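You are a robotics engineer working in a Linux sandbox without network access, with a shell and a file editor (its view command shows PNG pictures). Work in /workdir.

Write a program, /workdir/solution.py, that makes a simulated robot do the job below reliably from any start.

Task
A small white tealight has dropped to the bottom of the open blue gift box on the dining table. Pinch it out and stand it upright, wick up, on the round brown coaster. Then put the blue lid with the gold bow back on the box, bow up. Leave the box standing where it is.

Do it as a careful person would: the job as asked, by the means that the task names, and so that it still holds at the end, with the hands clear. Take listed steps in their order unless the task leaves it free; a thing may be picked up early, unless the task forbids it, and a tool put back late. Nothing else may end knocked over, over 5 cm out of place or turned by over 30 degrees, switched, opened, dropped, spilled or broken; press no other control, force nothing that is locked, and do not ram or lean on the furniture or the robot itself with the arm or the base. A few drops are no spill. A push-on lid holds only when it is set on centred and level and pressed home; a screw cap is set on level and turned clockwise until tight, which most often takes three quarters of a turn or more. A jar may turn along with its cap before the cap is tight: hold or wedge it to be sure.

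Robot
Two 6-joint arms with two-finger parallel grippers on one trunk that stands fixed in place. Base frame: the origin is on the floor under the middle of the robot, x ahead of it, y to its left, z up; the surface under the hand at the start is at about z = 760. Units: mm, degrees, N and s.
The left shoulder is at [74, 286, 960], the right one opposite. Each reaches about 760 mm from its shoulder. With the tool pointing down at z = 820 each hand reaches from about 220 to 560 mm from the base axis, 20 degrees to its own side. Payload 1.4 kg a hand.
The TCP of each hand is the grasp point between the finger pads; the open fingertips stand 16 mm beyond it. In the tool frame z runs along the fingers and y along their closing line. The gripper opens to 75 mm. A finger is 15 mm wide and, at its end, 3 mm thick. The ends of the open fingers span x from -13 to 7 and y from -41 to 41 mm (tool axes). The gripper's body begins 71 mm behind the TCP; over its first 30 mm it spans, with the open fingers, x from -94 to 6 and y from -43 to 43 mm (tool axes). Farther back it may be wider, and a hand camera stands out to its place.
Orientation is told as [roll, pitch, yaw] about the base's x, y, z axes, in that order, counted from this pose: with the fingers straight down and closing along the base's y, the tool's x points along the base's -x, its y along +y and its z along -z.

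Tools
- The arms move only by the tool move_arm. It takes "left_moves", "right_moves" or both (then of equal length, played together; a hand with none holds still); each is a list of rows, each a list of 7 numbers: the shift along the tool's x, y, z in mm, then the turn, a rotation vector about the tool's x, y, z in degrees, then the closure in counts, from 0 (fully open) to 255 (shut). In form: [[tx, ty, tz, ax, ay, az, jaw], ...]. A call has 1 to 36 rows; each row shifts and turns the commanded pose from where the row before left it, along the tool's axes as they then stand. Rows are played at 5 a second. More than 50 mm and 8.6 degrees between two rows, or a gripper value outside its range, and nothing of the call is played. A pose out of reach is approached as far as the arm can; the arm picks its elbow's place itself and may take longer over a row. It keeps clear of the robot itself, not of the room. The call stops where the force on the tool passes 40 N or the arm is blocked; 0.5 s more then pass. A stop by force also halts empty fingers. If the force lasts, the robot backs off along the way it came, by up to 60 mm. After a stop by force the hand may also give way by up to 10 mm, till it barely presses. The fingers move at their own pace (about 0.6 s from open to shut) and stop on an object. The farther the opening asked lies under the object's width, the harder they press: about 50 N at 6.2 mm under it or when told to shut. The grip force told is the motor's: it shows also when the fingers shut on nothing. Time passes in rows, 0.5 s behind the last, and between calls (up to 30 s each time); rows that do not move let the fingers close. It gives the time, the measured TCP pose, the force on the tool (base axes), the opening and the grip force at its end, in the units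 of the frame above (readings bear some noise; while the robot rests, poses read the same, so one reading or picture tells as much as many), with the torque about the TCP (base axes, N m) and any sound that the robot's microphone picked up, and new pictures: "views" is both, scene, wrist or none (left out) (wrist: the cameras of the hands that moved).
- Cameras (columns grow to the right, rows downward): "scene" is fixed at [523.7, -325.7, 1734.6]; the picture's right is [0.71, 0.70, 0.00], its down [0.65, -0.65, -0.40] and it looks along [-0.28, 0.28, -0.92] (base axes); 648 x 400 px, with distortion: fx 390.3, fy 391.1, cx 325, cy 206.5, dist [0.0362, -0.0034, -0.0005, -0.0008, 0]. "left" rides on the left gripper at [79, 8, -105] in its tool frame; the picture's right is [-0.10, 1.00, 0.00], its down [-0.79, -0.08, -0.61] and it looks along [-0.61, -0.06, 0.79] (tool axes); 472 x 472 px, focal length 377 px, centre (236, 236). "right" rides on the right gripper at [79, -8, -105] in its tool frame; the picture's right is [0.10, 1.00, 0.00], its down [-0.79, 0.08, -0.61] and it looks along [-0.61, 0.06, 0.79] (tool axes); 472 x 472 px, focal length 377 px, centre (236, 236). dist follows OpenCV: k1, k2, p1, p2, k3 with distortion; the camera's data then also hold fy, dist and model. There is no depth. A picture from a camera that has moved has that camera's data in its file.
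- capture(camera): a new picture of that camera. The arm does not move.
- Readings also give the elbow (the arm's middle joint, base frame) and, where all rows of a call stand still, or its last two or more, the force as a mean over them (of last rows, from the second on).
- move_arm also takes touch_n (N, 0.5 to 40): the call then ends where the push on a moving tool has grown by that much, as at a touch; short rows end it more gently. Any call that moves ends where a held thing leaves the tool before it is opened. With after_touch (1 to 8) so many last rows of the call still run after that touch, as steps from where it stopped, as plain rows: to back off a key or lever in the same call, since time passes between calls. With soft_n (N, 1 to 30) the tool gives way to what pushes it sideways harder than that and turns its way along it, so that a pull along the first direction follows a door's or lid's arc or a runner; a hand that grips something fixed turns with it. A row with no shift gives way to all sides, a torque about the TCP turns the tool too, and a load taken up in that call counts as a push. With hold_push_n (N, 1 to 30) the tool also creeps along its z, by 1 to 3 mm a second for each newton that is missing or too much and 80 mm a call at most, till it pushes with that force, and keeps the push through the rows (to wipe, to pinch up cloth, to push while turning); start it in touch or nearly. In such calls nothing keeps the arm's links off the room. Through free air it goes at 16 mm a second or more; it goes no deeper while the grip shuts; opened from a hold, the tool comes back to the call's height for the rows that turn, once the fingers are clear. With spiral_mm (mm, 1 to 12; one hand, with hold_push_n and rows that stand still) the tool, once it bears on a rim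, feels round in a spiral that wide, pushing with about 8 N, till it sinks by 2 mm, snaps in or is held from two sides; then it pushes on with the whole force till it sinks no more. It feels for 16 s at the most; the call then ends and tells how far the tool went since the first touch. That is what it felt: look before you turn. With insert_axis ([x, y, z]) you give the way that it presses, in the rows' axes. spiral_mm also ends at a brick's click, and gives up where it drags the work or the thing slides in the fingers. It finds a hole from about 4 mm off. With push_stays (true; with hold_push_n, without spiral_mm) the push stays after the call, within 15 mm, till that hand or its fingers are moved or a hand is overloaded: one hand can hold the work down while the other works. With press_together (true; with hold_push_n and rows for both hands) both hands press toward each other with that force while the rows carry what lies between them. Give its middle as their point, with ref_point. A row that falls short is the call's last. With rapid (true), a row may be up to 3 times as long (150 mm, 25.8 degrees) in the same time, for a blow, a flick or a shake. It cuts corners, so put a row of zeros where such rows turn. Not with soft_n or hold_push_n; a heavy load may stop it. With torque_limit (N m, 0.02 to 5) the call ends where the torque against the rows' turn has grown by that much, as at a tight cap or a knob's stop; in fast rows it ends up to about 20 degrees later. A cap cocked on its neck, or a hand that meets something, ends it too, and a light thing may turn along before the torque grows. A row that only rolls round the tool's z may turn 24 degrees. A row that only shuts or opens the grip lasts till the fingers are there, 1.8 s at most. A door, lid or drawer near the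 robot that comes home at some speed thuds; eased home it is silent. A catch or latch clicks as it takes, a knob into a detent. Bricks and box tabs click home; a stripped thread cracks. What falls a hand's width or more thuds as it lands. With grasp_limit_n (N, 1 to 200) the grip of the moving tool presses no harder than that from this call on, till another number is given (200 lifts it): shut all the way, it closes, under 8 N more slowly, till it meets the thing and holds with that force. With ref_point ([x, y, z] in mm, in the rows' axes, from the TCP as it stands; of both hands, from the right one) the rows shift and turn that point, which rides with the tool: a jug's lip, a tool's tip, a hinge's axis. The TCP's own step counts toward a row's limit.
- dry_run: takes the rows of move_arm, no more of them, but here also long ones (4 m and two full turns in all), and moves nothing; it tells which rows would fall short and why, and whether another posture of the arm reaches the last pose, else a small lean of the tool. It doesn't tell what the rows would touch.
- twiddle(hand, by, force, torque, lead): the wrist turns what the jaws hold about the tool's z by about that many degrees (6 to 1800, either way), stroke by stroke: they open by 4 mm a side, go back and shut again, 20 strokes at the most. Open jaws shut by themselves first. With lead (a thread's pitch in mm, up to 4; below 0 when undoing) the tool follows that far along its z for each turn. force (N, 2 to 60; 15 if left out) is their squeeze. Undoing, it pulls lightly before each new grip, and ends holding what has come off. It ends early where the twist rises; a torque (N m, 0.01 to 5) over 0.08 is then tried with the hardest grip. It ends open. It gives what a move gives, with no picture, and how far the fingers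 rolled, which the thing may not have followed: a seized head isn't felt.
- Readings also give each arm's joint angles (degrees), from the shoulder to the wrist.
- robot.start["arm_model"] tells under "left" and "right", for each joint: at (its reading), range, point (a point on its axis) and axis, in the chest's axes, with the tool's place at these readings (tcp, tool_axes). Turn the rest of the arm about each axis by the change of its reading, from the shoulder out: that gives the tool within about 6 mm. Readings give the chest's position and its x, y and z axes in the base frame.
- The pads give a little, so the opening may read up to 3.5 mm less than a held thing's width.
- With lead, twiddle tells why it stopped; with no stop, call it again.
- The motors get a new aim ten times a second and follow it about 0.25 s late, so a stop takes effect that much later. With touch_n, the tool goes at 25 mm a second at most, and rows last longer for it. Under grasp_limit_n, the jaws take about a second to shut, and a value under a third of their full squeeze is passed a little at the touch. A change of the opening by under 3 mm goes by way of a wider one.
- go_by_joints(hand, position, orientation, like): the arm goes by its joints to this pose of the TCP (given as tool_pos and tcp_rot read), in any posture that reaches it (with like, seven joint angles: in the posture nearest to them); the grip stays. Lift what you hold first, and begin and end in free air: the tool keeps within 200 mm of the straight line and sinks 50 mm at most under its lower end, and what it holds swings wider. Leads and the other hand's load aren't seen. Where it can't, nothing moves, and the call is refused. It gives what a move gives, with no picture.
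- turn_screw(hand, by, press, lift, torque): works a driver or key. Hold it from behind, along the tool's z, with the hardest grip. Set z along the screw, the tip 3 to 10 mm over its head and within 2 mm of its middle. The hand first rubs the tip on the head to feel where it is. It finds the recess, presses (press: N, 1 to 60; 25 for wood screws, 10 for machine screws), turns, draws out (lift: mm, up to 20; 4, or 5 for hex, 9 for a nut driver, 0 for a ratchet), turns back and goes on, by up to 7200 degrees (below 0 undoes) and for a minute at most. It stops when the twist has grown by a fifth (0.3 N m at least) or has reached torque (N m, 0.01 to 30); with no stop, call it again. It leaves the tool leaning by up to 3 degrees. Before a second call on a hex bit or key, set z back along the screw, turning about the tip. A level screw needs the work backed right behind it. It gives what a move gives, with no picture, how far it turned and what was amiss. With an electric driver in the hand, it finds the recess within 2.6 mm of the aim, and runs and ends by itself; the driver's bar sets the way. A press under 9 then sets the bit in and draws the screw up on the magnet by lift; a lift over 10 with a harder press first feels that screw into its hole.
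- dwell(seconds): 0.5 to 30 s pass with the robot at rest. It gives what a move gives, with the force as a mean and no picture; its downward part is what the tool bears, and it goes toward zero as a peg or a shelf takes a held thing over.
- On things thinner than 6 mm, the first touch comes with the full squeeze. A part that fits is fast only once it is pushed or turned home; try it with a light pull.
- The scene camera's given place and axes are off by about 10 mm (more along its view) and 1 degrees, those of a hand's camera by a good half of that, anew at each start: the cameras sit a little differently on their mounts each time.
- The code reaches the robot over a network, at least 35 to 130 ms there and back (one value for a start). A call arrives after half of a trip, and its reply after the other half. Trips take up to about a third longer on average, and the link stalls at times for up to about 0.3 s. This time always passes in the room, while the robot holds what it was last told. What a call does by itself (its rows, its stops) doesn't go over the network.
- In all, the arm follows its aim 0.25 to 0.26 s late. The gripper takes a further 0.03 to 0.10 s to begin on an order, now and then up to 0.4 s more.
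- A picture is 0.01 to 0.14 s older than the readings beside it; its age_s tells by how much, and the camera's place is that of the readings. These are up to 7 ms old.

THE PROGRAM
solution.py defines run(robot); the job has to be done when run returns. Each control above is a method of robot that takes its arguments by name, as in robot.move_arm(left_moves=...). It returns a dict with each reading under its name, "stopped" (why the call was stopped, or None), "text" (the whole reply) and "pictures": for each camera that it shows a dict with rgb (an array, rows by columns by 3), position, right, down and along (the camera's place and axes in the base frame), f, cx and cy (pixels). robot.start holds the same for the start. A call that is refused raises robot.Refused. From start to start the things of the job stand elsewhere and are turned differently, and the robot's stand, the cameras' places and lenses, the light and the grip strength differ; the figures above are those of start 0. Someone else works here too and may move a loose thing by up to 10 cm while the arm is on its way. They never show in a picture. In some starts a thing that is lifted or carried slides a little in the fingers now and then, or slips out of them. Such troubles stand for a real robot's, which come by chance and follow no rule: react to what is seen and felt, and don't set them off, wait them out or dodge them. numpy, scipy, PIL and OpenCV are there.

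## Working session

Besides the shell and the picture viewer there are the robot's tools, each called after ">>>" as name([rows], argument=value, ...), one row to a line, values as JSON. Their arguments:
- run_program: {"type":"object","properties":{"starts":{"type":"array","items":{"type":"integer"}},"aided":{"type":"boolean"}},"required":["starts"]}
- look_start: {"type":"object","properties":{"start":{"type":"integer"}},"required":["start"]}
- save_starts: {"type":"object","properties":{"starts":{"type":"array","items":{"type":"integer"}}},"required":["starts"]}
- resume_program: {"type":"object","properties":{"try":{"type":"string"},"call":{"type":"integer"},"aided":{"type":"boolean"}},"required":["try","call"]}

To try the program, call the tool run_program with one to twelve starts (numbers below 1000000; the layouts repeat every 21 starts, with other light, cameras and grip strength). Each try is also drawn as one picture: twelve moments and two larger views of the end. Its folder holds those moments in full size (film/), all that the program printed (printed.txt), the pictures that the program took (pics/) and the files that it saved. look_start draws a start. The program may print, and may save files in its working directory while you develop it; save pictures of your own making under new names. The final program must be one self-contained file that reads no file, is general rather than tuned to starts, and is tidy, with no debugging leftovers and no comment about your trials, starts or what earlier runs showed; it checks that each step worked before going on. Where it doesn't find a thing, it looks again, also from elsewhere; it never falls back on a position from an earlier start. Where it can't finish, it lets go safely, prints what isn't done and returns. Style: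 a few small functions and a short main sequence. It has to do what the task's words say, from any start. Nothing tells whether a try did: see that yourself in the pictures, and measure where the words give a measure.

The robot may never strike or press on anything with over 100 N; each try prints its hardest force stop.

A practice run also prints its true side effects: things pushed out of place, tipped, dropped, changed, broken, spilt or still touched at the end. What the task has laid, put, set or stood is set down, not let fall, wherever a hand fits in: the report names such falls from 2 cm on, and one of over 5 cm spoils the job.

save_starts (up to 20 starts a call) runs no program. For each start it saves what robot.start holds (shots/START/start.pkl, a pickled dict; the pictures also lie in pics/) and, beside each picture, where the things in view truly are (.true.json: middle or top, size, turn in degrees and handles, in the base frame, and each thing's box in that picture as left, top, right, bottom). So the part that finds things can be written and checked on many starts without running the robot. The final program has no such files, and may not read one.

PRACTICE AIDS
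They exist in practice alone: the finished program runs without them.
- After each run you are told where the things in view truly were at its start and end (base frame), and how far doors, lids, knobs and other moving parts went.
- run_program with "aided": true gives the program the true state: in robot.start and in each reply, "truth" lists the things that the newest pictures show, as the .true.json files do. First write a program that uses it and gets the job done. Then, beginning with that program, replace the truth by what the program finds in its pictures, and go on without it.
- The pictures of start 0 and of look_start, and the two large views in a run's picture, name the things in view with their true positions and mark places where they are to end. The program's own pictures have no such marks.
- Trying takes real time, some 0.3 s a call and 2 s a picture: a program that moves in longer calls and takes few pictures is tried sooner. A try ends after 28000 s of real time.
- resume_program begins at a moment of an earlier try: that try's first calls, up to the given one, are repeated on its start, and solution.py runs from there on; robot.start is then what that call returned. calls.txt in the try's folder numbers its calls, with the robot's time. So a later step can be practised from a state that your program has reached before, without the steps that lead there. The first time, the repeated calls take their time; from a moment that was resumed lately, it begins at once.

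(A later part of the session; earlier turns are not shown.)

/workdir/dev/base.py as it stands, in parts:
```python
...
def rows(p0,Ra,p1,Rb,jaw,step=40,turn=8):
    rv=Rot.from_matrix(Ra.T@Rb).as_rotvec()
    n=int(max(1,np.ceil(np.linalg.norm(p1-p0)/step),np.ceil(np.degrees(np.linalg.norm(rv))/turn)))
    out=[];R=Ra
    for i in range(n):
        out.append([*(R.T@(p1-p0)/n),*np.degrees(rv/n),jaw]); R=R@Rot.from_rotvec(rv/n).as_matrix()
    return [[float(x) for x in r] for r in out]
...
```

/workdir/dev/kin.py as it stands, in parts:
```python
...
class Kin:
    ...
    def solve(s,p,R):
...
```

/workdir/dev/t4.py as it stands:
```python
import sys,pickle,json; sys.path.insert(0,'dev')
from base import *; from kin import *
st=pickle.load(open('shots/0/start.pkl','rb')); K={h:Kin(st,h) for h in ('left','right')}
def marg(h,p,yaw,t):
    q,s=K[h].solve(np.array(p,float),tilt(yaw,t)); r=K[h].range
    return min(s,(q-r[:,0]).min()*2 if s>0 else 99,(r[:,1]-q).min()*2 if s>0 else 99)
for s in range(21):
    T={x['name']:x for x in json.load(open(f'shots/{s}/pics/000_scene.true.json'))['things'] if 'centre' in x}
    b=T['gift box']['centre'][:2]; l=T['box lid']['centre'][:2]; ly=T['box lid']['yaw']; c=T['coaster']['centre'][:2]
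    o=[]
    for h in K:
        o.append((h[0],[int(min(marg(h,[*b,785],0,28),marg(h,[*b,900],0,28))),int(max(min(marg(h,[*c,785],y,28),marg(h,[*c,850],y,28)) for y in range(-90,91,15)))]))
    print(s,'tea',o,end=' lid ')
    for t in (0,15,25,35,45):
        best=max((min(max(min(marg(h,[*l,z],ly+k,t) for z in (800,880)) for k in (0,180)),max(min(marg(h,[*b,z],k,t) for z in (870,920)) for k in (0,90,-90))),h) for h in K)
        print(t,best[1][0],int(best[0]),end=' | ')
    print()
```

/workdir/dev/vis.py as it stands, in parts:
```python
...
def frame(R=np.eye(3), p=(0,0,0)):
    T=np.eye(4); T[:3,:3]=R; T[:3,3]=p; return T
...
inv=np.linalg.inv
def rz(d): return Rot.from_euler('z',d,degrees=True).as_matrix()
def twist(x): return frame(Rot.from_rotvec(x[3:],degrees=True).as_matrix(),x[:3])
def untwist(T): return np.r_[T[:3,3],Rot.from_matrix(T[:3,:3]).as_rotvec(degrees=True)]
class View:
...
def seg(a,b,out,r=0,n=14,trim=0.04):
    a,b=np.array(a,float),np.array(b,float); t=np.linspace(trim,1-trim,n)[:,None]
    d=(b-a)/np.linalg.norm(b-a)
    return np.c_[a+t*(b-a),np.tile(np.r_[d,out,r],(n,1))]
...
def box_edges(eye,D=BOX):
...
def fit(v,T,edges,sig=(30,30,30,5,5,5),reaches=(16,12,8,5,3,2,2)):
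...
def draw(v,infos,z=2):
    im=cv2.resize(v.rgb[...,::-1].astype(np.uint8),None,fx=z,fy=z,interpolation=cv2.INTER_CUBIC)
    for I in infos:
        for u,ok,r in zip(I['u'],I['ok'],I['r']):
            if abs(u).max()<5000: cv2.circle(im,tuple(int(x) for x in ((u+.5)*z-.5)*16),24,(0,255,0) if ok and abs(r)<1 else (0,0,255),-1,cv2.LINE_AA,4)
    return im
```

View /workdir/dev/w.png

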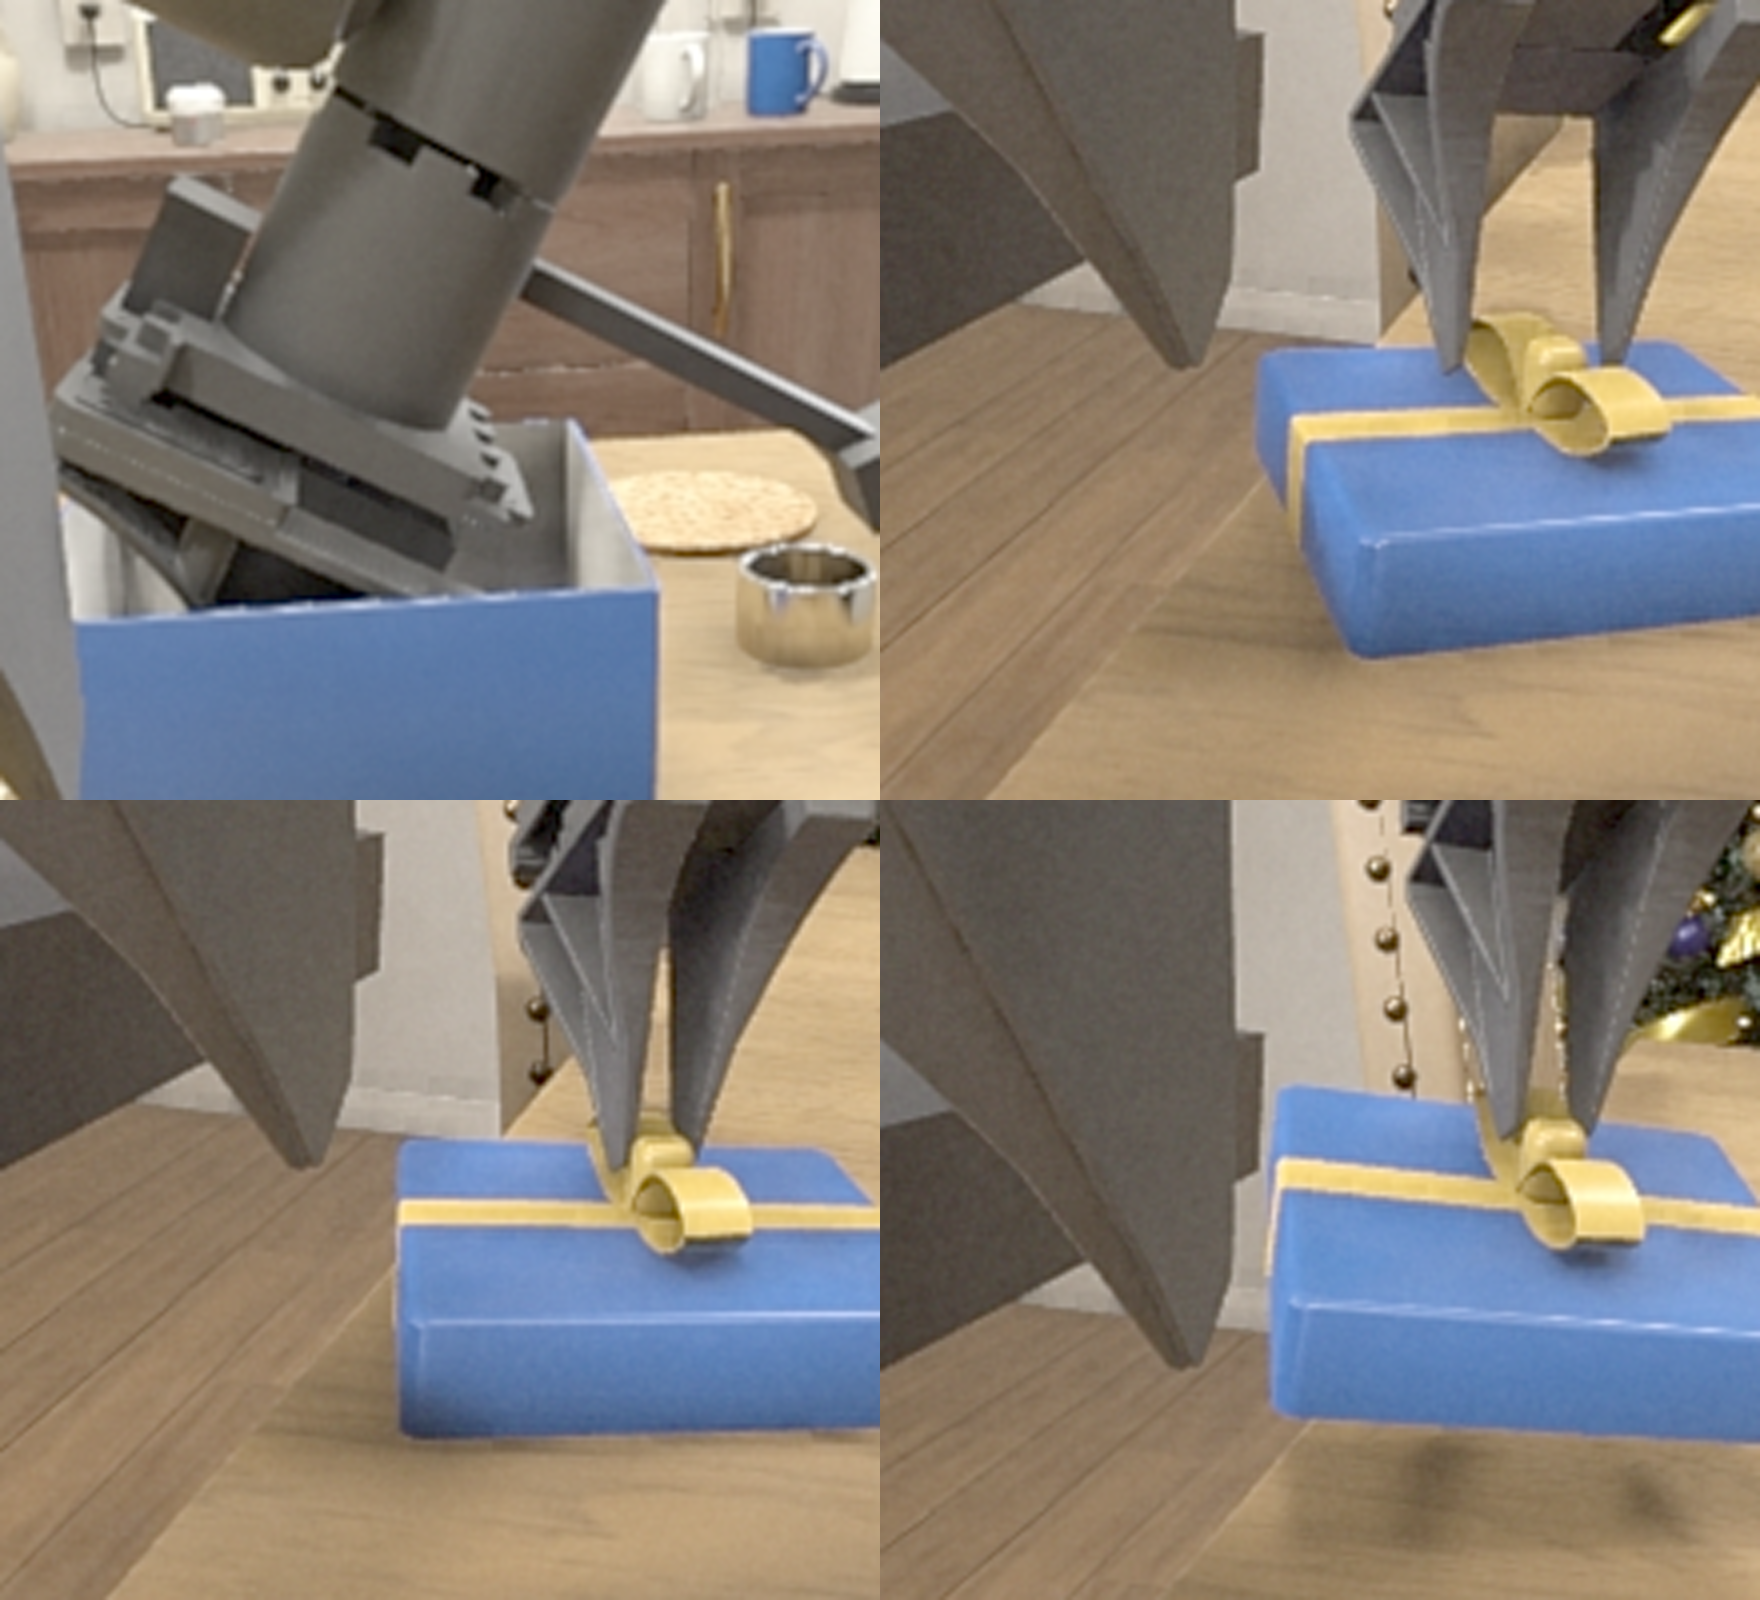

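```bash
cd /workdir; cat > dev/t6.py <<'E'
import sys,pickle; sys.path.insert(0,'dev')
from vis import *; from kin import *
np.set_printoptions(precision=2,suppress=True,linewidth=200)
for s in (8,7):
    st=pickle.load(open(f'shots/{s}/start.pkl','rb'))
    tr=pickle.load(open(f'runs/005_start{s}/trace.pkl','rb'))
    for h,t in zip(('left','right'),tr):
        if len(t)<10: continue
        K=Kin(st,h); print(s,h,K.range.tolist())
        pc=None
        for tag,C,Q,clk,F in t[:60]:
            qc=K.solve(C[:3,3],C[:3,:3])[0]; qq=K.solve(Q[:3,3],Q[:3,:3])[0]
            if pc is not None: print(tag,'dcmd',qc-pc,'dq',qq-pq,'err',qq-qc,'xyz',Q[:3,3]-C[:3,3])
            pc,pq=qc,qq
    break
E
python dev/t6.py
```

```text
8 right [[-148.0, 173.0], [-88.0, 118.0], [2.0, 175.0], [-88.0, 88.0], [2.0, 178.0], [-118.0, 118.0]]
rand dcmd [  3.16 -11.31  17.58 -19.53   7.49   0.59] dq [  3.1  -10.28  16.66 -19.17   7.31   0.79] err [-0.27  0.91 -0.75  0.43 -0.42 -0.09] xyz [ 1.6  0.1 -2.4]
wait dcmd [0. 0. 0. 0. 0. 0.] dq [ 0.02 -0.03  0.06 -0.03  0.01  0.01] err [-0.25  0.88 -0.69  0.41 -0.41 -0.08] xyz [ 1.4  0.1 -2.5]
wait dcmd [0. 0. 0. 0. 0. 0.] dq [-0.02  0.07 -0.11  0.13 -0.05  0.  ] err [-0.28  0.95 -0.8   0.54 -0.47 -0.08] xyz [ 1.4  0.1 -2.5]
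rand dcmd [-0.32 -0.31  0.17 -0.11 -0.34 -0.63] dq [-0.16 -0.44  0.63 -0.71  0.1  -0.52] err [-0.12  0.81 -0.34 -0.06 -0.03  0.03] xyz [ 1.59  0.01 -3.28]
rand dcmd [-1.06 -2.02  1.99  0.66 -2.25  1.24] dq [-0.77 -2.19  2.04  0.18 -2.    0.92] err [ 0.17  0.65 -0.29 -0.54  0.22 -0.29] xyz [ 2.71  1.69 -1.72]
rand dcmd [ 0.22 -0.    0.05  0.18  0.6   0.23] dq [ 0.02 -0.03  0.25  0.02  0.06  0.34] err [-0.03  0.63 -0.09 -0.69 -0.32 -0.19] xyz [ 2.24  1.84 -2.6 ]
rand dcmd [-0.86  0.84 -1.38  0.89 -0.8  -0.49] dq [-0.63 -0.03 -0.64  1.13 -0.45 -0.09] err [ 0.19 -0.25  0.65 -0.44  0.02  0.21] xyz [-1.76  0.63 -1.45]
rand dcmd [-0.54 -2.16  2.15 -0.28 -0.94  1.2 ] dq [-0.48 -1.31  1.17 -0.04 -0.71  0.7 ] err [ 0.26  0.6  -0.32 -0.21  0.25 -0.28] xyz [ 1.52  1.59 -1.62]
wait dcmd [0. 0. 0. 0. 0. 0.] dq [ 0.03  0.04 -0.03  0.04  0.1   0.03] err [ 0.29  0.64 -0.35 -0.16  0.35 -0.25] xyz [ 1.52  1.49 -1.72]
wait dcmd [0. 0. 0. 0. 0. 0.] dq [-0.01 -0.03  0.03 -0.01 -0.   -0.01] err [ 0.28  0.61 -0.32 -0.17  0.35 -0.26] xyz [ 1.42  1.39 -1.72]
rand dcmd [ 0.1   0.15 -0.26  0.17  0.24  0.03] dq [0. 0. 0. 0. 0. 0.] err [ 0.18  0.46 -0.06 -0.34  0.11 -0.28] xyz [ 0.87  1.18 -2.07]
rand dcmd [-0.78  0.28 -1.37  0.95 -0.21 -1.31] dq [-0.83 -0.   -0.87  1.14 -0.23 -0.67] err [ 0.13  0.18  0.44 -0.15  0.09  0.36] xyz [-1.81  0.06 -3.31]
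rand dcmd [ 0.69  0.09 -3.89  4.21 -2.11  1.35] dq [ 0.43 -0.03 -3.65  3.83 -1.79  1.01] err [-0.14  0.05  0.69 -0.52  0.41  0.02] xyz [-0.19 -2.41 -3.49]
rand dcmd [-0.14 -0.19  0.04  0.23 -0.49  0.  ] dq [-0.13  0.06 -0.04  0.23 -0.6   0.06] err [-0.13  0.31  0.61 -0.52  0.3   0.07] xyz [-0.09 -1.9  -4.65]
rand dcmd [ 2.69  3.33  2.51 -6.89  6.3  -1.62] dq [ 2.96  2.2   1.57 -6.03  6.01 -1.24] err [ 0.15 -0.82 -0.32  0.34  0.01  0.45] xyz [0.3 1.6 6.6]
wait dcmd [0. 0. 0. 0. 0. 0.] dq [ 0.01  0.05 -0.07  0.11 -0.04  0.03] err [ 0.15 -0.77 -0.39  0.46 -0.03  0.48] xyz [0.1 1.7 6.5]
wait dcmd [0. 0. 0. 0. 0. 0.] dq [-0.01  0.23 -0.03 -0.06  0.04  0.03] err [ 0.15 -0.54 -0.42  0.39  0.02  0.51] xyz [0.4 1.7 5.3]
rand dcmd [-1.15  1.45 -0.75  0.24  0.55 -2.39] dq [-0.74  1.29  0.05 -0.02  0.22 -2.59] err [ 0.56 -0.7   0.37  0.14 -0.31  0.31] xyz [-3.67  3.57  2.19]
rand dcmd [ 0.14 -0.21  0.4  -0.42  0.07 -0.28] dq [-0.01 -0.04  0.02 -0.19  0.03 -0.14] err [ 0.41 -0.53 -0.01  0.37 -0.35  0.45] xyz [-2.47  3.34  2.85]
rand dcmd [-0.09 -1.19  0.77  0.7  -1.29  0.11] dq [-0.18 -0.13  0.23  0.31 -0.59 -0.07] err [ 0.33  0.53 -0.55 -0.03  0.35  0.27] xyz [ 1.84  2.49 -0.2 ]
rand dcmd [-0.8  -4.53  4.02 -1.71 -2.55 -2.93] dq [-0.8  -4.52  3.85 -0.84 -2.55 -3.03] err [ 0.32  0.54 -0.73  0.84  0.36  0.17] xyz [-0.4   1.08 -0.28]
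rand dcmd [-0.11  0.18 -0.06  0.23 -0.24 -0.04] dq [-0.26 -0.06  0.48 -0.25 -0.41 -0.02] err [ 0.17  0.31 -0.18  0.36  0.18  0.2 ] xyz [-0.87  0.36 -1.29]
wait dcmd [0. 0. 0. 0. 0. 0.] dq [-0.02 -0.01  0.01 -0.   -0.01 -0.01] err [ 0.16  0.3  -0.17  0.35  0.18  0.18] xyz [-0.87  0.26 -1.29]
wait dcmd [0. 0. 0. 0. 0. 0.] dq [ 0.01 -0.02  0.02 -0.    0.    0.01] err [ 0.16  0.28 -0.15  0.35  0.18  0.19] xyz [-0.97  0.26 -1.29]
rand dcmd [-0.43  0.73 -2.16  1.95  0.1  -0.95] dq [-0.23  0.   -1.03  0.95  0.08 -0.82] err [ 0.37 -0.44  0.98 -0.64  0.16  0.31] xyz [-2.75  1.02 -1.86]
rand dcmd [ 0.47  0.76 -3.55  5.5  -0.13  1.38] dq [-0.08  0.31 -3.64  5.51 -0.24  0.93] err [-0.19 -0.89  0.89 -0.63  0.05 -0.14] xyz [-0.77 -1.98  1.29]
rand dcmd [ 0.22 -0.33  0.17  0.12  0.23  0.44] dq [ 0.21  0.16 -0.26  0.27 -0.12  0.13] err [-0.19 -0.4   0.46 -0.48 -0.29 -0.45] xyz [ 0.04 -0.78  0.4 ]
rand dcmd [ 0.11 -1.5   1.45 -0.57  0.17 -0.54] dq [ 0.29 -0.51  0.91 -0.24  0.42 -0.07] err [-0.02  0.59 -0.08 -0.15 -0.04  0.02] xyz [ 0.68  0.36 -2.96]
rand dcmd [ 1.63  4.65 -0.29 -6.03  3.1   5.2 ] dq [ 1.42  3.4   0.17 -5.87  2.59  4.91] err [-0.23 -0.66  0.38  0.01 -0.56 -0.26] xyz [-1.4 -0.9  1.9]
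wait dcmd [0. 0. 0. 0. 0. 0.] dq [0. 0. 0. 0. 0. 0.] err [-0.23 -0.66  0.38  0.01 -0.56 -0.26] xyz [-1.4 -0.9  1.9]
wait dcmd [0. 0. 0. 0. 0. 0.] dq [ 0.02 -0.01  0.01  0.    0.01  0.02] err [-0.21 -0.67  0.39  0.01 -0.55 -0.24] xyz [-1.5 -0.8  1.9]
rand dcmd [ 0.16  0.24 -0.4   0.46  0.44  0.09] dq [ 0.15  0.22 -0.    0.13  0.48  0.21] err [-0.22 -0.69  0.79 -0.33 -0.52 -0.13] xyz [-2.01 -1.22  0.3 ]
rand dcmd [ 0.03 -0.11 -0.49 -0.16 -0.5  -0.69] dq [ 0.06  0.16 -0.56  0.04 -0.03 -0.38] err [-0.19 -0.41  0.72 -0.12 -0.04  0.19] xyz [-2.09 -2.36 -1.2 ]
rand dcmd [-0.1  -1.42  2.82 -0.69 -1.67  0.61] dq [-0.1  -0.56  2.16 -0.62 -1.49  0.15] err [-0.18  0.45  0.06 -0.05  0.13 -0.28] xyz [ 0.33 -1.88 -3.04]
rand dcmd [ 0.05 -0.16  0.08  0.27  0.28  0.05] dq [ 0.18 -0.1  -0.02  0.04  0.08  0.05] err [-0.06  0.51 -0.05 -0.27 -0.06 -0.28] xyz [ 0.96  0.07 -2.61]
rand dcmd [ 0.09  1.27 -2.55  1.94 -0.47  0.34] dq [-0.02  0.08 -1.91  1.69 -0.28  0.13] err [-0.17 -0.69  0.6  -0.53  0.13 -0.49] xyz [ 0.23 -1.94  1.74]
wait dcmd [0. 0. 0. 0. 0. 0.] dq [ 0.03 -0.05  0.06 -0.1   0.06  0.01] err [-0.14 -0.73  0.65 -0.63  0.18 -0.49] xyz [ 0.33 -1.84  1.84]
wait dcmd [0. 0. 0. 0. 0. 0.] dq [0. 0. 0. 0. 0. 0.] err [-0.14 -0.73  0.65 -0.63  0.18 -0.49] xyz [ 0.33 -1.84  1.84]
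rand dcmd [ 1.2   3.67 -5.96  5.79  2.39 -0.35] dq [ 1.03  3.52 -5.51  5.43  1.74 -0.19] err [-0.31 -0.88  1.11 -0.99 -0.47 -0.32] xyz [-0.56 -1.41  0.58]
rand dcmd [-0.08 -0.19 -0.01  0.17  0.09  0.29] dq [ 0.17  0.02 -0.33  0.59  0.54  0.49] err [-0.05 -0.67  0.79 -0.56 -0.02 -0.12] xyz [-0.95 -1.01  0.7 ]
rand dcmd [ 0.21  0.12  0.85 -0.68  0.39  0.64] dq [ 0.07  0.12  0.1  -0.1  -0.04  0.44] err [-0.2  -0.68  0.04  0.01 -0.45 -0.32] xyz [ 0.18 -0.17  3.95]
rand dcmd [ 2.17 -2.8   3.98 -0.5   1.2   4.05] dq [ 2.15 -1.63  3.75 -0.22  1.19  4.18] err [-0.22  0.49 -0.19  0.29 -0.46 -0.2 ] xyz [-0.43 -0.57 -2.46]
rand dcmd [-3.73 -0.63  1.68 -6.61 -2.15 -5.04] dq [-3.09 -0.59  1.64 -6.7  -1.37 -4.54] err [ 0.41  0.53 -0.23  0.2   0.33  0.31] xyz [-0.8  1.9 -2.3]
wait dcmd [0. 0. 0. 0. 0. 0.] dq [ 0.    0.04 -0.05  0.06  0.09  0.02] err [ 0.42  0.57 -0.28  0.26  0.42  0.32] xyz [-0.7  1.7 -2.3]
wait dcmd [0. 0. 0. 0. 0. 0.] dq [0. 0. 0. 0. 0. 0.] err [ 0.42  0.57 -0.28  0.26  0.42  0.32] xyz [-0.7  1.7 -2.3]
rand dcmd [ 0.09  0.16  0.92 -1.31 -0.14 -1.08] dq [ 0.   -0.03  0.92 -1.16 -0.31 -0.76] err [ 0.33  0.38 -0.28  0.4   0.25  0.64] xyz [-1.05  1.64 -1.34]
rand dcmd [-0.61  0.46 -1.46  0.89 -3.74 -0.7 ] dq [-0.58  0.04 -0.75  0.35 -3.71 -1.  ] err [ 0.36 -0.04  0.43 -0.14  0.28  0.34] xyz [-2.23  0.91 -1.91]
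rand dcmd [-0.37 -0.04  0.13 -0.18 -0.12 -0.02] dq [-0.35 -0.07 -0.06 -0.11 -0.08 -0.36] err [ 0.38 -0.07  0.25 -0.07  0.32  0.01] xyz [-1.56  1.04 -0.77]
rand dcmd [ 0.   -0.74  0.72 -0.56  0.19 -0.52] dq [-0.16  0.03 -0.02 -0.14 -0.03  0.01] err [ 0.21  0.7  -0.49  0.35  0.1   0.53] xyz [ 0.04  1.75 -2.23]
rand dcmd [-2.23  0.17  1.61  0.16 -1.55 -2.38] dq [-2.21 -0.19  2.22 -0.36 -1.54 -2.66] err [ 0.23  0.34  0.12 -0.16  0.11  0.25] xyz [-0.77  1.21 -2.56]
wait dcmd [0. 0. 0. 0. 0. 0.] dq [-0.01 -0.02  0.05 -0.03 -0.   -0.01] err [ 0.23  0.32  0.17 -0.19  0.1   0.24] xyz [-0.87  1.11 -2.66]
wait dcmd [0. 0. 0. 0. 0. 0.] dq [0. 0. 0. 0. 0. 0.] err [ 0.23  0.32  0.17 -0.19  0.1   0.24] xyz [-0.87  1.11 -2.66]
rand dcmd [-0.4   0.15 -0.01 -0.27 -0.32 -0.22] dq [-0.21  0.01  0.02 -0.29 -0.11 -0.23] err [ 0.41  0.19  0.2  -0.22  0.31  0.23] xyz [-1.11  1.69 -1.98]
rand dcmd [-0.5  -0.56  0.04  0.94  0.05 -0.14] dq [-0.61 -0.29  0.07  0.55 -0.01 -0.13] err [ 0.3   0.46  0.23 -0.61  0.25  0.25] xyz [ 0.23  1.7  -3.37]
rand dcmd [-0.31 -3.96  2.34  0.37 -1.02 -0.13] dq [-0.18 -3.85  2.01  0.37 -0.73 -0.06] err [ 0.44  0.57 -0.1  -0.61  0.54  0.33] xyz [ 1.87  2.48 -2.09]
rand dcmd [-0.16  0.39 -0.7   0.73 -0.19  0.09] dq [-0.3   0.01 -0.04  0.89 -0.31 -0.02] err [ 0.3   0.19  0.57 -0.46  0.42  0.21] xyz [-1.41  0.27 -3.66]
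rand dcmd [ 4.49  3.98 -3.59 -0.77  6.85  5.11] dq [ 4.1   3.3  -3.37 -0.47  6.03  4.59] err [-0.1  -0.49  0.8  -0.16 -0.4  -0.31] xyz [-3.  -1.3 -1.2]
wait dcmd [0. 0. 0. 0. 0. 0.] dq [ 0.02  0.   -0.02  0.   -0.04 -0.08] err [-0.08 -0.48  0.77 -0.15 -0.43 -0.38] xyz [-3.  -1.1 -1.1]
wait dcmd [0. 0. 0. 0. 0. 0.] dq [ 0.02 -0.07  0.11 -0.13  0.05 -0.  ] err [-0.05 -0.55  0.88 -0.29 -0.38 -0.38] xyz [-3.  -1.1 -1.1]
```

```bash
cd /workdir; python dev/t4.py; python - <<'E'
import json
for s in range(21):
    T={x['name']:x for x in json.load(open(f'/workdir/shots/{s}/pics/000_scene.true.json'))['things'] if 'centre' in x}
    print(s,'box',T['gift box']['centre'][:2],'lid',T['box lid']['centre'][:2],T['box lid']['yaw'],'coaster',T['coaster']['centre'][:2],[ (k,v['centre'],v['size']) for k,v in T.items() if k not in('gift box','box lid','coaster','tealight','napkin ring')])
E
```

```text
0 tea [('l', [-34, -134]), ('r', [104, 75])] lid 0 r 0 | 15 r -12 | 25 r 8 | 35 r 29 | 45 r 50 | 
1 tea [('l', [-90, -218]), ('r', [89, 80])] lid 0 r -36 | 15 r -60 | 25 r -18 | 35 r 23 | 45 r 65 | 
2 tea [('l', [89, 65]), ('r', [-90, 58])] lid 0 l 11 | 15 l 30 | 25 l 69 | 35 l 96 | 45 l 76 | 
3 tea [('l', [-53, -286]), ('r', [71, 52])] lid 0 r -66 | 15 r -74 | 25 r -61 | 35 l -37 | 45 l -5 | 
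4 tea [('l', [-155, -301]), ('r', [106, 62])] lid 0 r 16 | 15 r 46 | 25 r 86 | 35 r 107 | 45 r 98 | 
5 tea [('l', [86, -3]), ('r', [86, 74])] lid 0 l 0 | 15 l 39 | 25 l 69 | 35 l 70 | 45 l 64 | 
6 tea [('l', [-76, -227]), ('r', [83, 87])] lid 0 r -70 | 15 r -11 | 25 r 30 | 35 r 72 | 45 r 113 | 
7 tea [('l', [107, 52]), ('r', [-52, 117])] lid 0 l 27 | 15 l 59 | 25 l 62 | 35 l 43 | 45 l 26 | 
8 tea [('l', [-38, -161]), ('r', [105, 109])] lid 0 r -60 | 15 r -69 | 25 l -51 | 35 l -21 | 45 l 9 | 
9 tea [('l', [15, -62]), ('r', [85, 72])] lid 0 l -18 | 15 l -32 | 25 l -1 | 35 l 30 | 45 l 30 | 
10 tea [('l', [92, 77]), ('r', [-96, 76])] lid 0 l 12 | 15 l 32 | 25 l 71 | 35 l 112 | 45 l 101 | 
11 tea [('l', [-115, -234]), ('r', [98, 129])] lid 0 r -63 | 15 r -3 | 25 r 37 | 35 r 80 | 45 r 121 | 
12 tea [('l', [5, -213]), ('r', [4, 29])] lid 0 l -41 | 15 l -47 | 25 l -12 | 35 l 22 | 45 l 58 | 
13 tea [('l', [106, 116]), ('r', [-47, 107])] lid 0 l 25 | 15 l 46 | 25 l 46 | 35 l 44 | 45 l 38 | 
14 tea [('l', [-3, -123]), ('r', [35, 126])] lid 0 l -44 | 15 l -54 | 25 l -20 | 35 l 13 | 45 l 48 | 
15 tea [('l', [98, 19]), ('r', [-112, 129])] lid 0 l 14 | 15 l 37 | 25 l 73 | 35 l 92 | 45 l 97 | 
16 tea [('l', [-14, -116]), ('r', [44, 120])] lid 0 r -22 | 15 r -39 | 25 r -9 | 35 r 19 | 45 r 48 | 
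17 tea [('l', [-80, -253]), ('r', [85, 78])] lid 0 r -38 | 15 r 20 | 25 r 62 | 35 r 104 | 45 r 133 | 
18 tea [('l', [-5, -108]), ('r', [37, 75])] lid 0 l -46 | 15 l -55 | 25 l -22 | 35 l 11 | 45 l 46 | 
19 tea [('l', [-105, -257]), ('r', [95, 18])] lid 0 r -82 | 15 r -33 | 25 r 6 | 35 r 46 | 45 r 85 | 
20 tea [('l', [61, 38]), ('r', [-176, 34])] lid 0 l -64 | 15 l -4 | 25 l 37 | 35 l 80 | 45 l 121 | 
0 box [470.0, -127.0] lid [334.0, 157.0] 117.0 coaster [329.0, -381.0] []
1 box [520.0, -162.0] lid [517.0, 78.0] 38.0 coaster [570.0, -339.0] []
2 box [520.0, 162.0] lid [452.0, 375.0] -178.0 coaster [498.0, 6.0] []
3 box [520.0, -110.0] lid [454.0, 143.0] -23.0 coaster [589.0, -412.0] []
4 box [520.0, -247.0] lid [388.0, -48.0] 89.0 coaster [571.0, -443.0] []
5 box [417.0, 0.0] lid [345.0, 329.0] -116.0 coaster [332.0, -233.0] []
6 box [520.0, -143.0] lid [404.0, 117.0] 60.0 coaster [561.0, -358.0] []
7 box [470.0, 151.0] lid [329.0, 377.0] 39.0 coaster [404.0, -117.0] []
8 box [470.0, -133.0] lid [407.0, 178.0] 169.0 coaster [418.0, -371.0] []
9 box [470.0, -57.0] lid [343.0, 191.0] -13.0 coaster [329.0, -302.0] []
10 box [520.0, 170.0] lid [441.0, 402.0] -33.0 coaster [479.0, 1.0] []
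11 box [520.0, -196.0] lid [436.0, 78.0] 39.0 coaster [469.0, -428.0] []
12 box [536.0, 0.0] lid [504.0, 328.0] 74.0 coaster [625.0, -285.0] []
13 box [470.0, 145.0] lid [458.0, 462.0] 118.0 coaster [345.0, -79.0] []
14 box [520.0, -34.0] lid [416.0, 226.0] -20.0 coaster [482.0, -285.0] []
15 box [520.0, 192.0] lid [505.0, 431.0] -38.0 coaster [469.0, -104.0] []
16 box [520.0, -52.0] lid [461.0, 97.0] 90.0 coaster [526.0, -242.0] []
17 box [520.0, -148.0] lid [446.0, 29.0] 37.0 coaster [566.0, -387.0] []
18 box [520.0, -37.0] lid [393.0, 230.0] 49.0 coaster [566.0, -193.0] []
19 box [520.0, -183.0] lid [430.0, 125.0] 68.0 coaster [635.0, -336.0] []
20 box [570.0, 237.0] lid [554.0, 503.0] 23.0 coaster [530.0, 4.0] []
```

```bash
cd /workdir; cat > dev/kin.py <<'E'
import numpy as np
from scipy.spatial.transform import Rotation as Rot
class Kin:
    def __init__(s,start,hand):
        m=start['arm_model'][hand]; chest=np.array(start['chest position'])
        P=np.array(m['point'])+chest; A=np.array(m['axis']); q=np.array(m['at'])
        R=np.array(m['tool_axes']).T; tcp=np.array(m['tcp'])+chest
        s.side=-A[0,2]; s.base=np.r_[P[0,:2],P[1,2]]; s.off=np.linalg.norm(P[1]-s.base)
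        s.l=np.linalg.norm(P[3]-P[1]),np.linalg.norm(P[4]-P[3])
        W=P[5]+A[5]*((P[6]-P[5])@A[5]); s.hand=np.linalg.norm(W-P[4]); s.W=R.T@(W-tcp)
        s.bend=q[3]-np.degrees(np.arccos((P[3]-P[1])@(P[4]-P[3])/s.l[0]/s.l[1]))
        s.range=np.array(m['range'])[[0,1,3,4,5,6]]
    def solve(s,p,R):
        W=p+R@s.W-s.base; a=np.arctan2(W[1],W[0]); L=Rot.from_euler('z',-a).as_matrix()@R
        pitch=np.arctan2(L[0,2],L[2,2]); sway=np.arcsin(L[1,2])
        r=np.hypot(*W[:2])-s.off-s.hand*np.sin(pitch); z=W[2]-s.hand*np.cos(pitch)
        d=np.hypot(r,z); l1,l2=s.l
        e=np.arccos(np.clip((d*d-l1*l1-l2*l2)/(2*l1*l2),-1,1))
        sh=np.arctan2(r,z)-np.arctan2(l2*np.sin(e),l1+l2*np.cos(e))
        roll=np.arctan2(L[1,0],L[1,1])
        q=np.degrees([-s.side*a,sh,e,0,np.pi/2+s.side*sway,s.side*roll*-1]); q[2]+=s.bend
        q[3]=np.degrees(pitch)%360-q[1]-q[2]
        return q,l1+l2-d
    def q(s,T): return s.solve(T[:3,3],T[:3,:3])[0]
    def margin(s,T):
        q,sl=s.solve(T[:3,3],T[:3,:3]); return min(sl,2*(q-s.range[:,0]).min(),2*(s.range[:,1]-q).min()) if sl>0 else sl
    def chain(s,q):
        a=np.radians([90,q[1],q[1]+q[2]-s.bend,q[1:4].sum()]); Z=Rot.from_euler('z',-s.side*q[0],degrees=True).as_matrix()
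        P=s.base+np.cumsum(np.c_[np.sin(a),0*a,np.cos(a)]*np.array([s.off,*s.l,s.hand])[:,None],0)@Z.T
        R=Z@Rot.from_euler('YXZ',[q[1:4].sum(),s.side*(90-q[4]),-s.side*q[5]],degrees=True).as_matrix()
        T=np.eye(4); T[:3,:3]=R; T[:3,3]=P[-1]-R@s.W
        return T,P
E
cat > dev/hand.py <<'E'
import pickle
R0=np.diag([-1.,1,-1])
np.set_printoptions(precision=1,suppress=True,linewidth=200)
def aim(p,yaw,t,lean=0): return frame(Rot.from_euler('ZXY',[yaw,lean,-t],degrees=True).as_matrix()@R0,p)
FING=np.vstack([seg(np.array(a)*[1,g,1],np.array(b)*[1,g,1],[0,g*o,0],n=n,trim=.15) for g in (-1,1) for a,b,o,n in [((5,37.5,16),(-6.2,37.5,16),-1,4),((-6.2,37.5,16),(-25.8,37.95,-5.2),-1,10),((5,40.4,16.5),(4.9,45.3,-10.35),1,10),((4.9,45.3,-10.35),(5,51.7,-26),1,8)]])
LOG=[]
PLAY=np.array([.25,.6,.5,.4,.35,.28]); SAG=np.array([0,-.05,.25,-.1,0,0])
class Hand:
    def __init__(s,robot,name,state):
        s.r=robot;s.n=name;s.st=state;s.kin=Kin(robot.start,name);s.dR=np.eye(3);s.dp=np.zeros(3);s.jaw=0
        v=View(robot.start['pictures'][name]); s.nom=s.mount=inv(s.read())@v.T; s.q=0; s.calib(v); s.cmd=s.read(); s.trace=[]
    def calib(s,v):
        old=v.blue; v.blue=-(2*v.rgb.max(2)-v.rgb.min(2)); o=s.nom[:3,3]
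        for d in [(0,0,0),(0,0,7),(0,0,-7),(0,0,-14),(0,0,14),(0,5,0),(0,-5,0),(5,0,0),(-5,0,0)]:
            if s.q>.95: break
            T,i=fit(v,frame(p=d)@inv(s.nom)@frame(p=o),lambda e:FING-np.r_[o,np.zeros(7)],sig=(8,8,8,.6,.6,.6),reaches=(20,16,12,8,5,3,2))
            if i['good']>s.q: s.q,s.mount=i['good'],inv(T@frame(p=-o)); print(s.n,'mount',s.q,s.mount[:3,3])
        v.blue=old
    def read(s): return frame(Rot.from_euler('xyz',s.st[s.n+'_tcp_rot'],degrees=True).as_matrix()@R0,s.st[s.n+'_tool_pos'])
    def pose(s):
        T=s.read(); return frame(s.dR@T[:3,:3],T[:3,3]+s.dp)
    def call(s,rows,tag='',**k):
        rep=s.r.move_arm(**{s.n+'_moves':[[float(x) for x in r] for r in rows]},**k); s.st.update(rep); LOG.append((tag,rep))
        if 'out of reach' in rep['text'] or rep['stopped']: print('   !!',rep['stopped'],[l for l in rep['text'].split('\n') if 'reach' in l])
        return rep
    def send(s,C,tag='',step=35,extra=0,**k):
        A=s.cmd; p=C[:3,3]-A[:3,3]; rv=Rot.from_matrix(A[:3,:3].T@C[:3,:3]).as_rotvec(degrees=True)
        n=int(min(36,max(1,np.ceil(np.linalg.norm(p)/step),np.ceil(np.linalg.norm(rv)/min(8,step/3)))))
        R=A[:3,:3]; rows=[]
        for i in range(n): rows.append([*(R.T@p/n),*(rv/n),s.jaw]); R=R@Rot.from_rotvec(rv/n,degrees=True).as_matrix()
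        rep=s.call(rows+[[0]*6+[s.jaw]]*extra,tag,**k); s.cmd=s.read() if rep['stopped'] or 'out of reach' in rep['text'] else C
        s.trace.append((tag,s.cmd,s.read(),rep['clock'],rep[s.n+'_force']))
        return rep
    def move(s,T,tag='',settle=1,**k):
        G=frame(s.dR.T@T[:3,:3],T[:3,3]-s.dp); K=s.kin; qg=K.q(G)
        for it in range(settle+1):
            Q=s.read(); q=K.q(Q); lead=K.q(s.cmd)-q
            x=untwist(inv(G)@Q); far=max(np.linalg.norm(x[:3]),3*np.linalg.norm(x[3:]))
            d=qg-K.q(G@twist(x*min(1,15/far)))
            new=np.sign(d)*PLAY-SAG
            if far<15: new=np.where((new-lead)*d>0,lead+(new-lead)*np.minimum(1,abs(d)/.2),lead)
            C=K.chain(qg+new)[0] if K.margin(G)>5 else G
            rep=s.send(C,tag,**k); Q=s.read(); e=Q[:3,3]-G[:3,3]; er=Rot.from_matrix(Q[:3,:3]@G[:3,:3].T).as_rotvec(degrees=True)
            print(' ',tag,s.n,'t',rep['clock'],'err',e,er,'F',rep[s.n+'_force'],'w',rep[s.n+'_grip_width'],'dq',(K.q(Q)-qg).round(2).tolist())
            if rep['stopped'] or np.linalg.norm(e)<.8 and np.linalg.norm(er)<.4: break
        return rep
    def grip(s,w,**k):
        s.jaw=round(255*(1-w/75)); rep=s.call([[0]*6+[s.jaw]],'grip',**k); print('  grip',rep[s.n+'_grip_width'],rep[s.n+'_gripper_force'],rep[s.n+'_force']); return rep
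    def look(s,tag='look'):
        rep=s.r.capture(camera=s.n); s.st['truth']=rep.get('truth'); v=View(rep['pictures'][s.n])
        if s.jaw==0: s.calib(v)
        v.T=s.pose()@s.mount
        LOG.append((tag,rep,v.T,s.pose())); return v
    def sync(s,To,ed,tag=''):
        v=s.look(tag); T,i=max((fit(v,frame(p=d)@inv(v.T)@To,ed,reaches=(30,24,16,12,8,5,3,2,2)) for d in [(0,0,0),(12,0,0),(-12,0,0),(0,12,0),(0,-12,0)]),key=lambda x:x[1]['good'])
        Tt=To@inv(T)@inv(s.mount); A=s.read(); s.dR=Tt[:3,:3]@A[:3,:3].T; s.dp=Tt[:3,3]-A[:3,3]
        print('sync',tag,s.n,'good %.2f'%i['good'],s.dp,Rot.from_matrix(s.dR).as_rotvec(degrees=True))
def tr(st,name): return [x for x in st['truth'] if x['name']==name and 'centre' in x][0]
def show(st,*names):
    for x in st['truth']:
        if x['name'] in names and 'centre' in x: print('    TRUE',x['name'],x['centre'],x['yaw'],x['tilt'],x['foot_top_z'])
E
cat > dev/e3.py <<'E'
def shut_box(eye):
    E=box_edges(eye); return E[E[:,2]<70]
def run(robot):
  st=dict(robot.start); L,R=Hand(robot,'left',st),Hand(robot,'right',st)
  try:
    b=np.array([*tr(st,'gift box')['centre'][:2],0]); Tb=frame(p=b+[0,0,760]); l=tr(st,'box lid'); Tl=frame(rz(l['yaw']),[*l['centre'][:2],760])
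    def G(t,k): return frame(rz(k))@aim([0,0,29.7+13],0,t)@frame(p=[3,0,-9])
    up=lambda z:frame(p=[0,0,z])
    m,hn,t,k,j=max((min(40,*[H.kin.margin(up(z)@Tl@G(t,k)) for z in (0,80)],*[H.kin.margin(up(z)@Tb@G(t,j)) for z in (68,120)])-abs(t-25),H.n,t,k,j) for H in (L,R) for t in (20,25,30,35,40,45) for k in (0,180) for j in (0,90,-90))
    print('plan',m,hn,t,k,j); H,O=(L,R) if hn=='left' else (R,L)
    O.move(aim([300,330*O.kin.side,960],0,15),'park',0)
    g=G(t,k)
    H.move(up(130)@Tl@g,'look',0); H.look()
    H.move(up(70)@Tl@g@frame(p=[15,0,-10]),'look',0); H.sync(Tl,lid_edges)
    H.move(up(30)@Tl@g,'pre',0); H.look(); l=tr(st,'box lid'); show(st,'box lid'); Tl=frame(rz(l['yaw']),[*l['centre'][:2],760]); H.sync(Tl,lid_edges)
    H.jaw=round(255*(1-45/75))
    H.move(up(12)@Tl@g,'pre',2); H.sync(Tl,lid_edges)
    H.move(Tl@g,'down',2); H.sync(Tl,lid_edges); print('at',untwist(inv(Tl@g)@H.pose()))
    H.grip(0); held=inv(g)
    def inhand():
        nonlocal held
        v=H.look(); T,i=fit(v,inv(H.mount)@held,lid_edges); held=H.mount@T
        print('inhand good %.2f'%i['good'],untwist(g@held),i['sd']); show(st,'box lid','gift box')
    inhand()
    H.move(up(20)@Tl@g,'lift',0,step=10); inhand()
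    H.move(up(120)@Tl@g,'lift',0,step=20); inhand()
    Tt=Tb@frame(rz(j-k))
    H.move(up(120)@Tt@inv(held),'over',1,step=20); inhand()
    az=O.kin.side*125; cam=b+rz(az)@[301,0,959]
    T=aim([0,0,0],az+180,45); T[:3,3]=cam-(T@O.mount)[:3,3]; print('obs margin',O.kin.margin(T),T[:3,3])
    O.move(T,'obs',0); O.sync(Tb,shut_box)
    def observe():
        v=O.look(); B,i=fit(v,inv(v.T)@Tb,shut_box); Q,i2=max((fit(v,frame(p=d)@inv(v.T)@H.pose()@held,lid_edges) for d in [(0,0,0),(8,0,0),(-8,0,0),(0,8,0),(0,-8,0)]),key=lambda x:x[1]['good'])
        rel=inv(B)@Q; print('observe good %.2f %.2f'%(i['good'],i2['good']),untwist(rel@frame(rz(k-j))),'sd',i['sd'],i2['sd'],'pred',untwist(inv(Tb)@H.pose()@held@frame(rz(k-j)))); show(st,'box lid','gift box')
        LOG.append(('fit',B,Q)); cv2.imwrite('fit%03d.png'%len(LOG),draw(v,[i,i2])[::-1,::-1])
        return rel
    def synced():
        Tt=Tb@observe()@inv(held); A=H.read(); H.dR=Tt[:3,:3]@A[:3,:3].T; H.dp=Tt[:3,3]-A[:3,3]
    synced()
    for off in [(0,0,0),(0,2,0),(0,3.5,0),(5,0,0),(0,0,0)]:
        print('OFF',off); x=tr(st,'gift box'); Tb=frame(rz(x['yaw']+90),[*x['centre'][:2],760]); Tt=Tb@frame(rz(j-k),off)
        H.move(up(112)@Tt@inv(held),'hover',2); synced()
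        H.move(up(103)@Tt@inv(held),'hover',2); synced()
        H.move(up(90)@Tt@inv(held),'in',0,step=5); observe(); inhand()
        H.move(up(70)@Tt@inv(held),'in',0,step=5,touch_n=10); observe(); inhand()
        if off==(0,0,0): H.move(up(64)@Tt@inv(held),'in',0,step=3,touch_n=10); observe(); inhand()
        if st[H.n+'_grip_width']<10: break
        H.move(up(120)@Tt@inv(held),'out',0,step=8); inhand(); synced()
    H.move(up(112)@Tt@inv(held),'hover',2); synced()
    H.move(up(103)@Tt@inv(held),'hover',2); synced()
    H.move(up(68)@Tt@inv(held),'in',0,step=5,touch_n=10); observe()
    H.grip(45); observe()
    H.move(up(130)@Tt@inv(held),'away',0); O.look(); show(st,'box lid','gift box')
  finally: pickle.dump((L.trace,R.trace),open('trace.pkl','wb')); pickle.dump(LOG,open('log.pkl','wb'))
E
cat dev/vis.py dev/kin.py dev/hand.py dev/e3.py > solution.py; python - <<'E'
import sys,pickle; sys.path.insert(0,'/workdir')
from solution import *
st=pickle.load(open('/workdir/shots/0/start.pkl','rb'))
for h in ('left','right'):
    K=Kin(st,h); T=aim([450,30,850],30,25,10); print(abs(K.chain(K.q(T))[0]-T).max(),K.margin(T))
E
```

```text
1.1368683772161603e-13 28.847172649940433
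1.4210854715202004e-14 74.94921553064421
```

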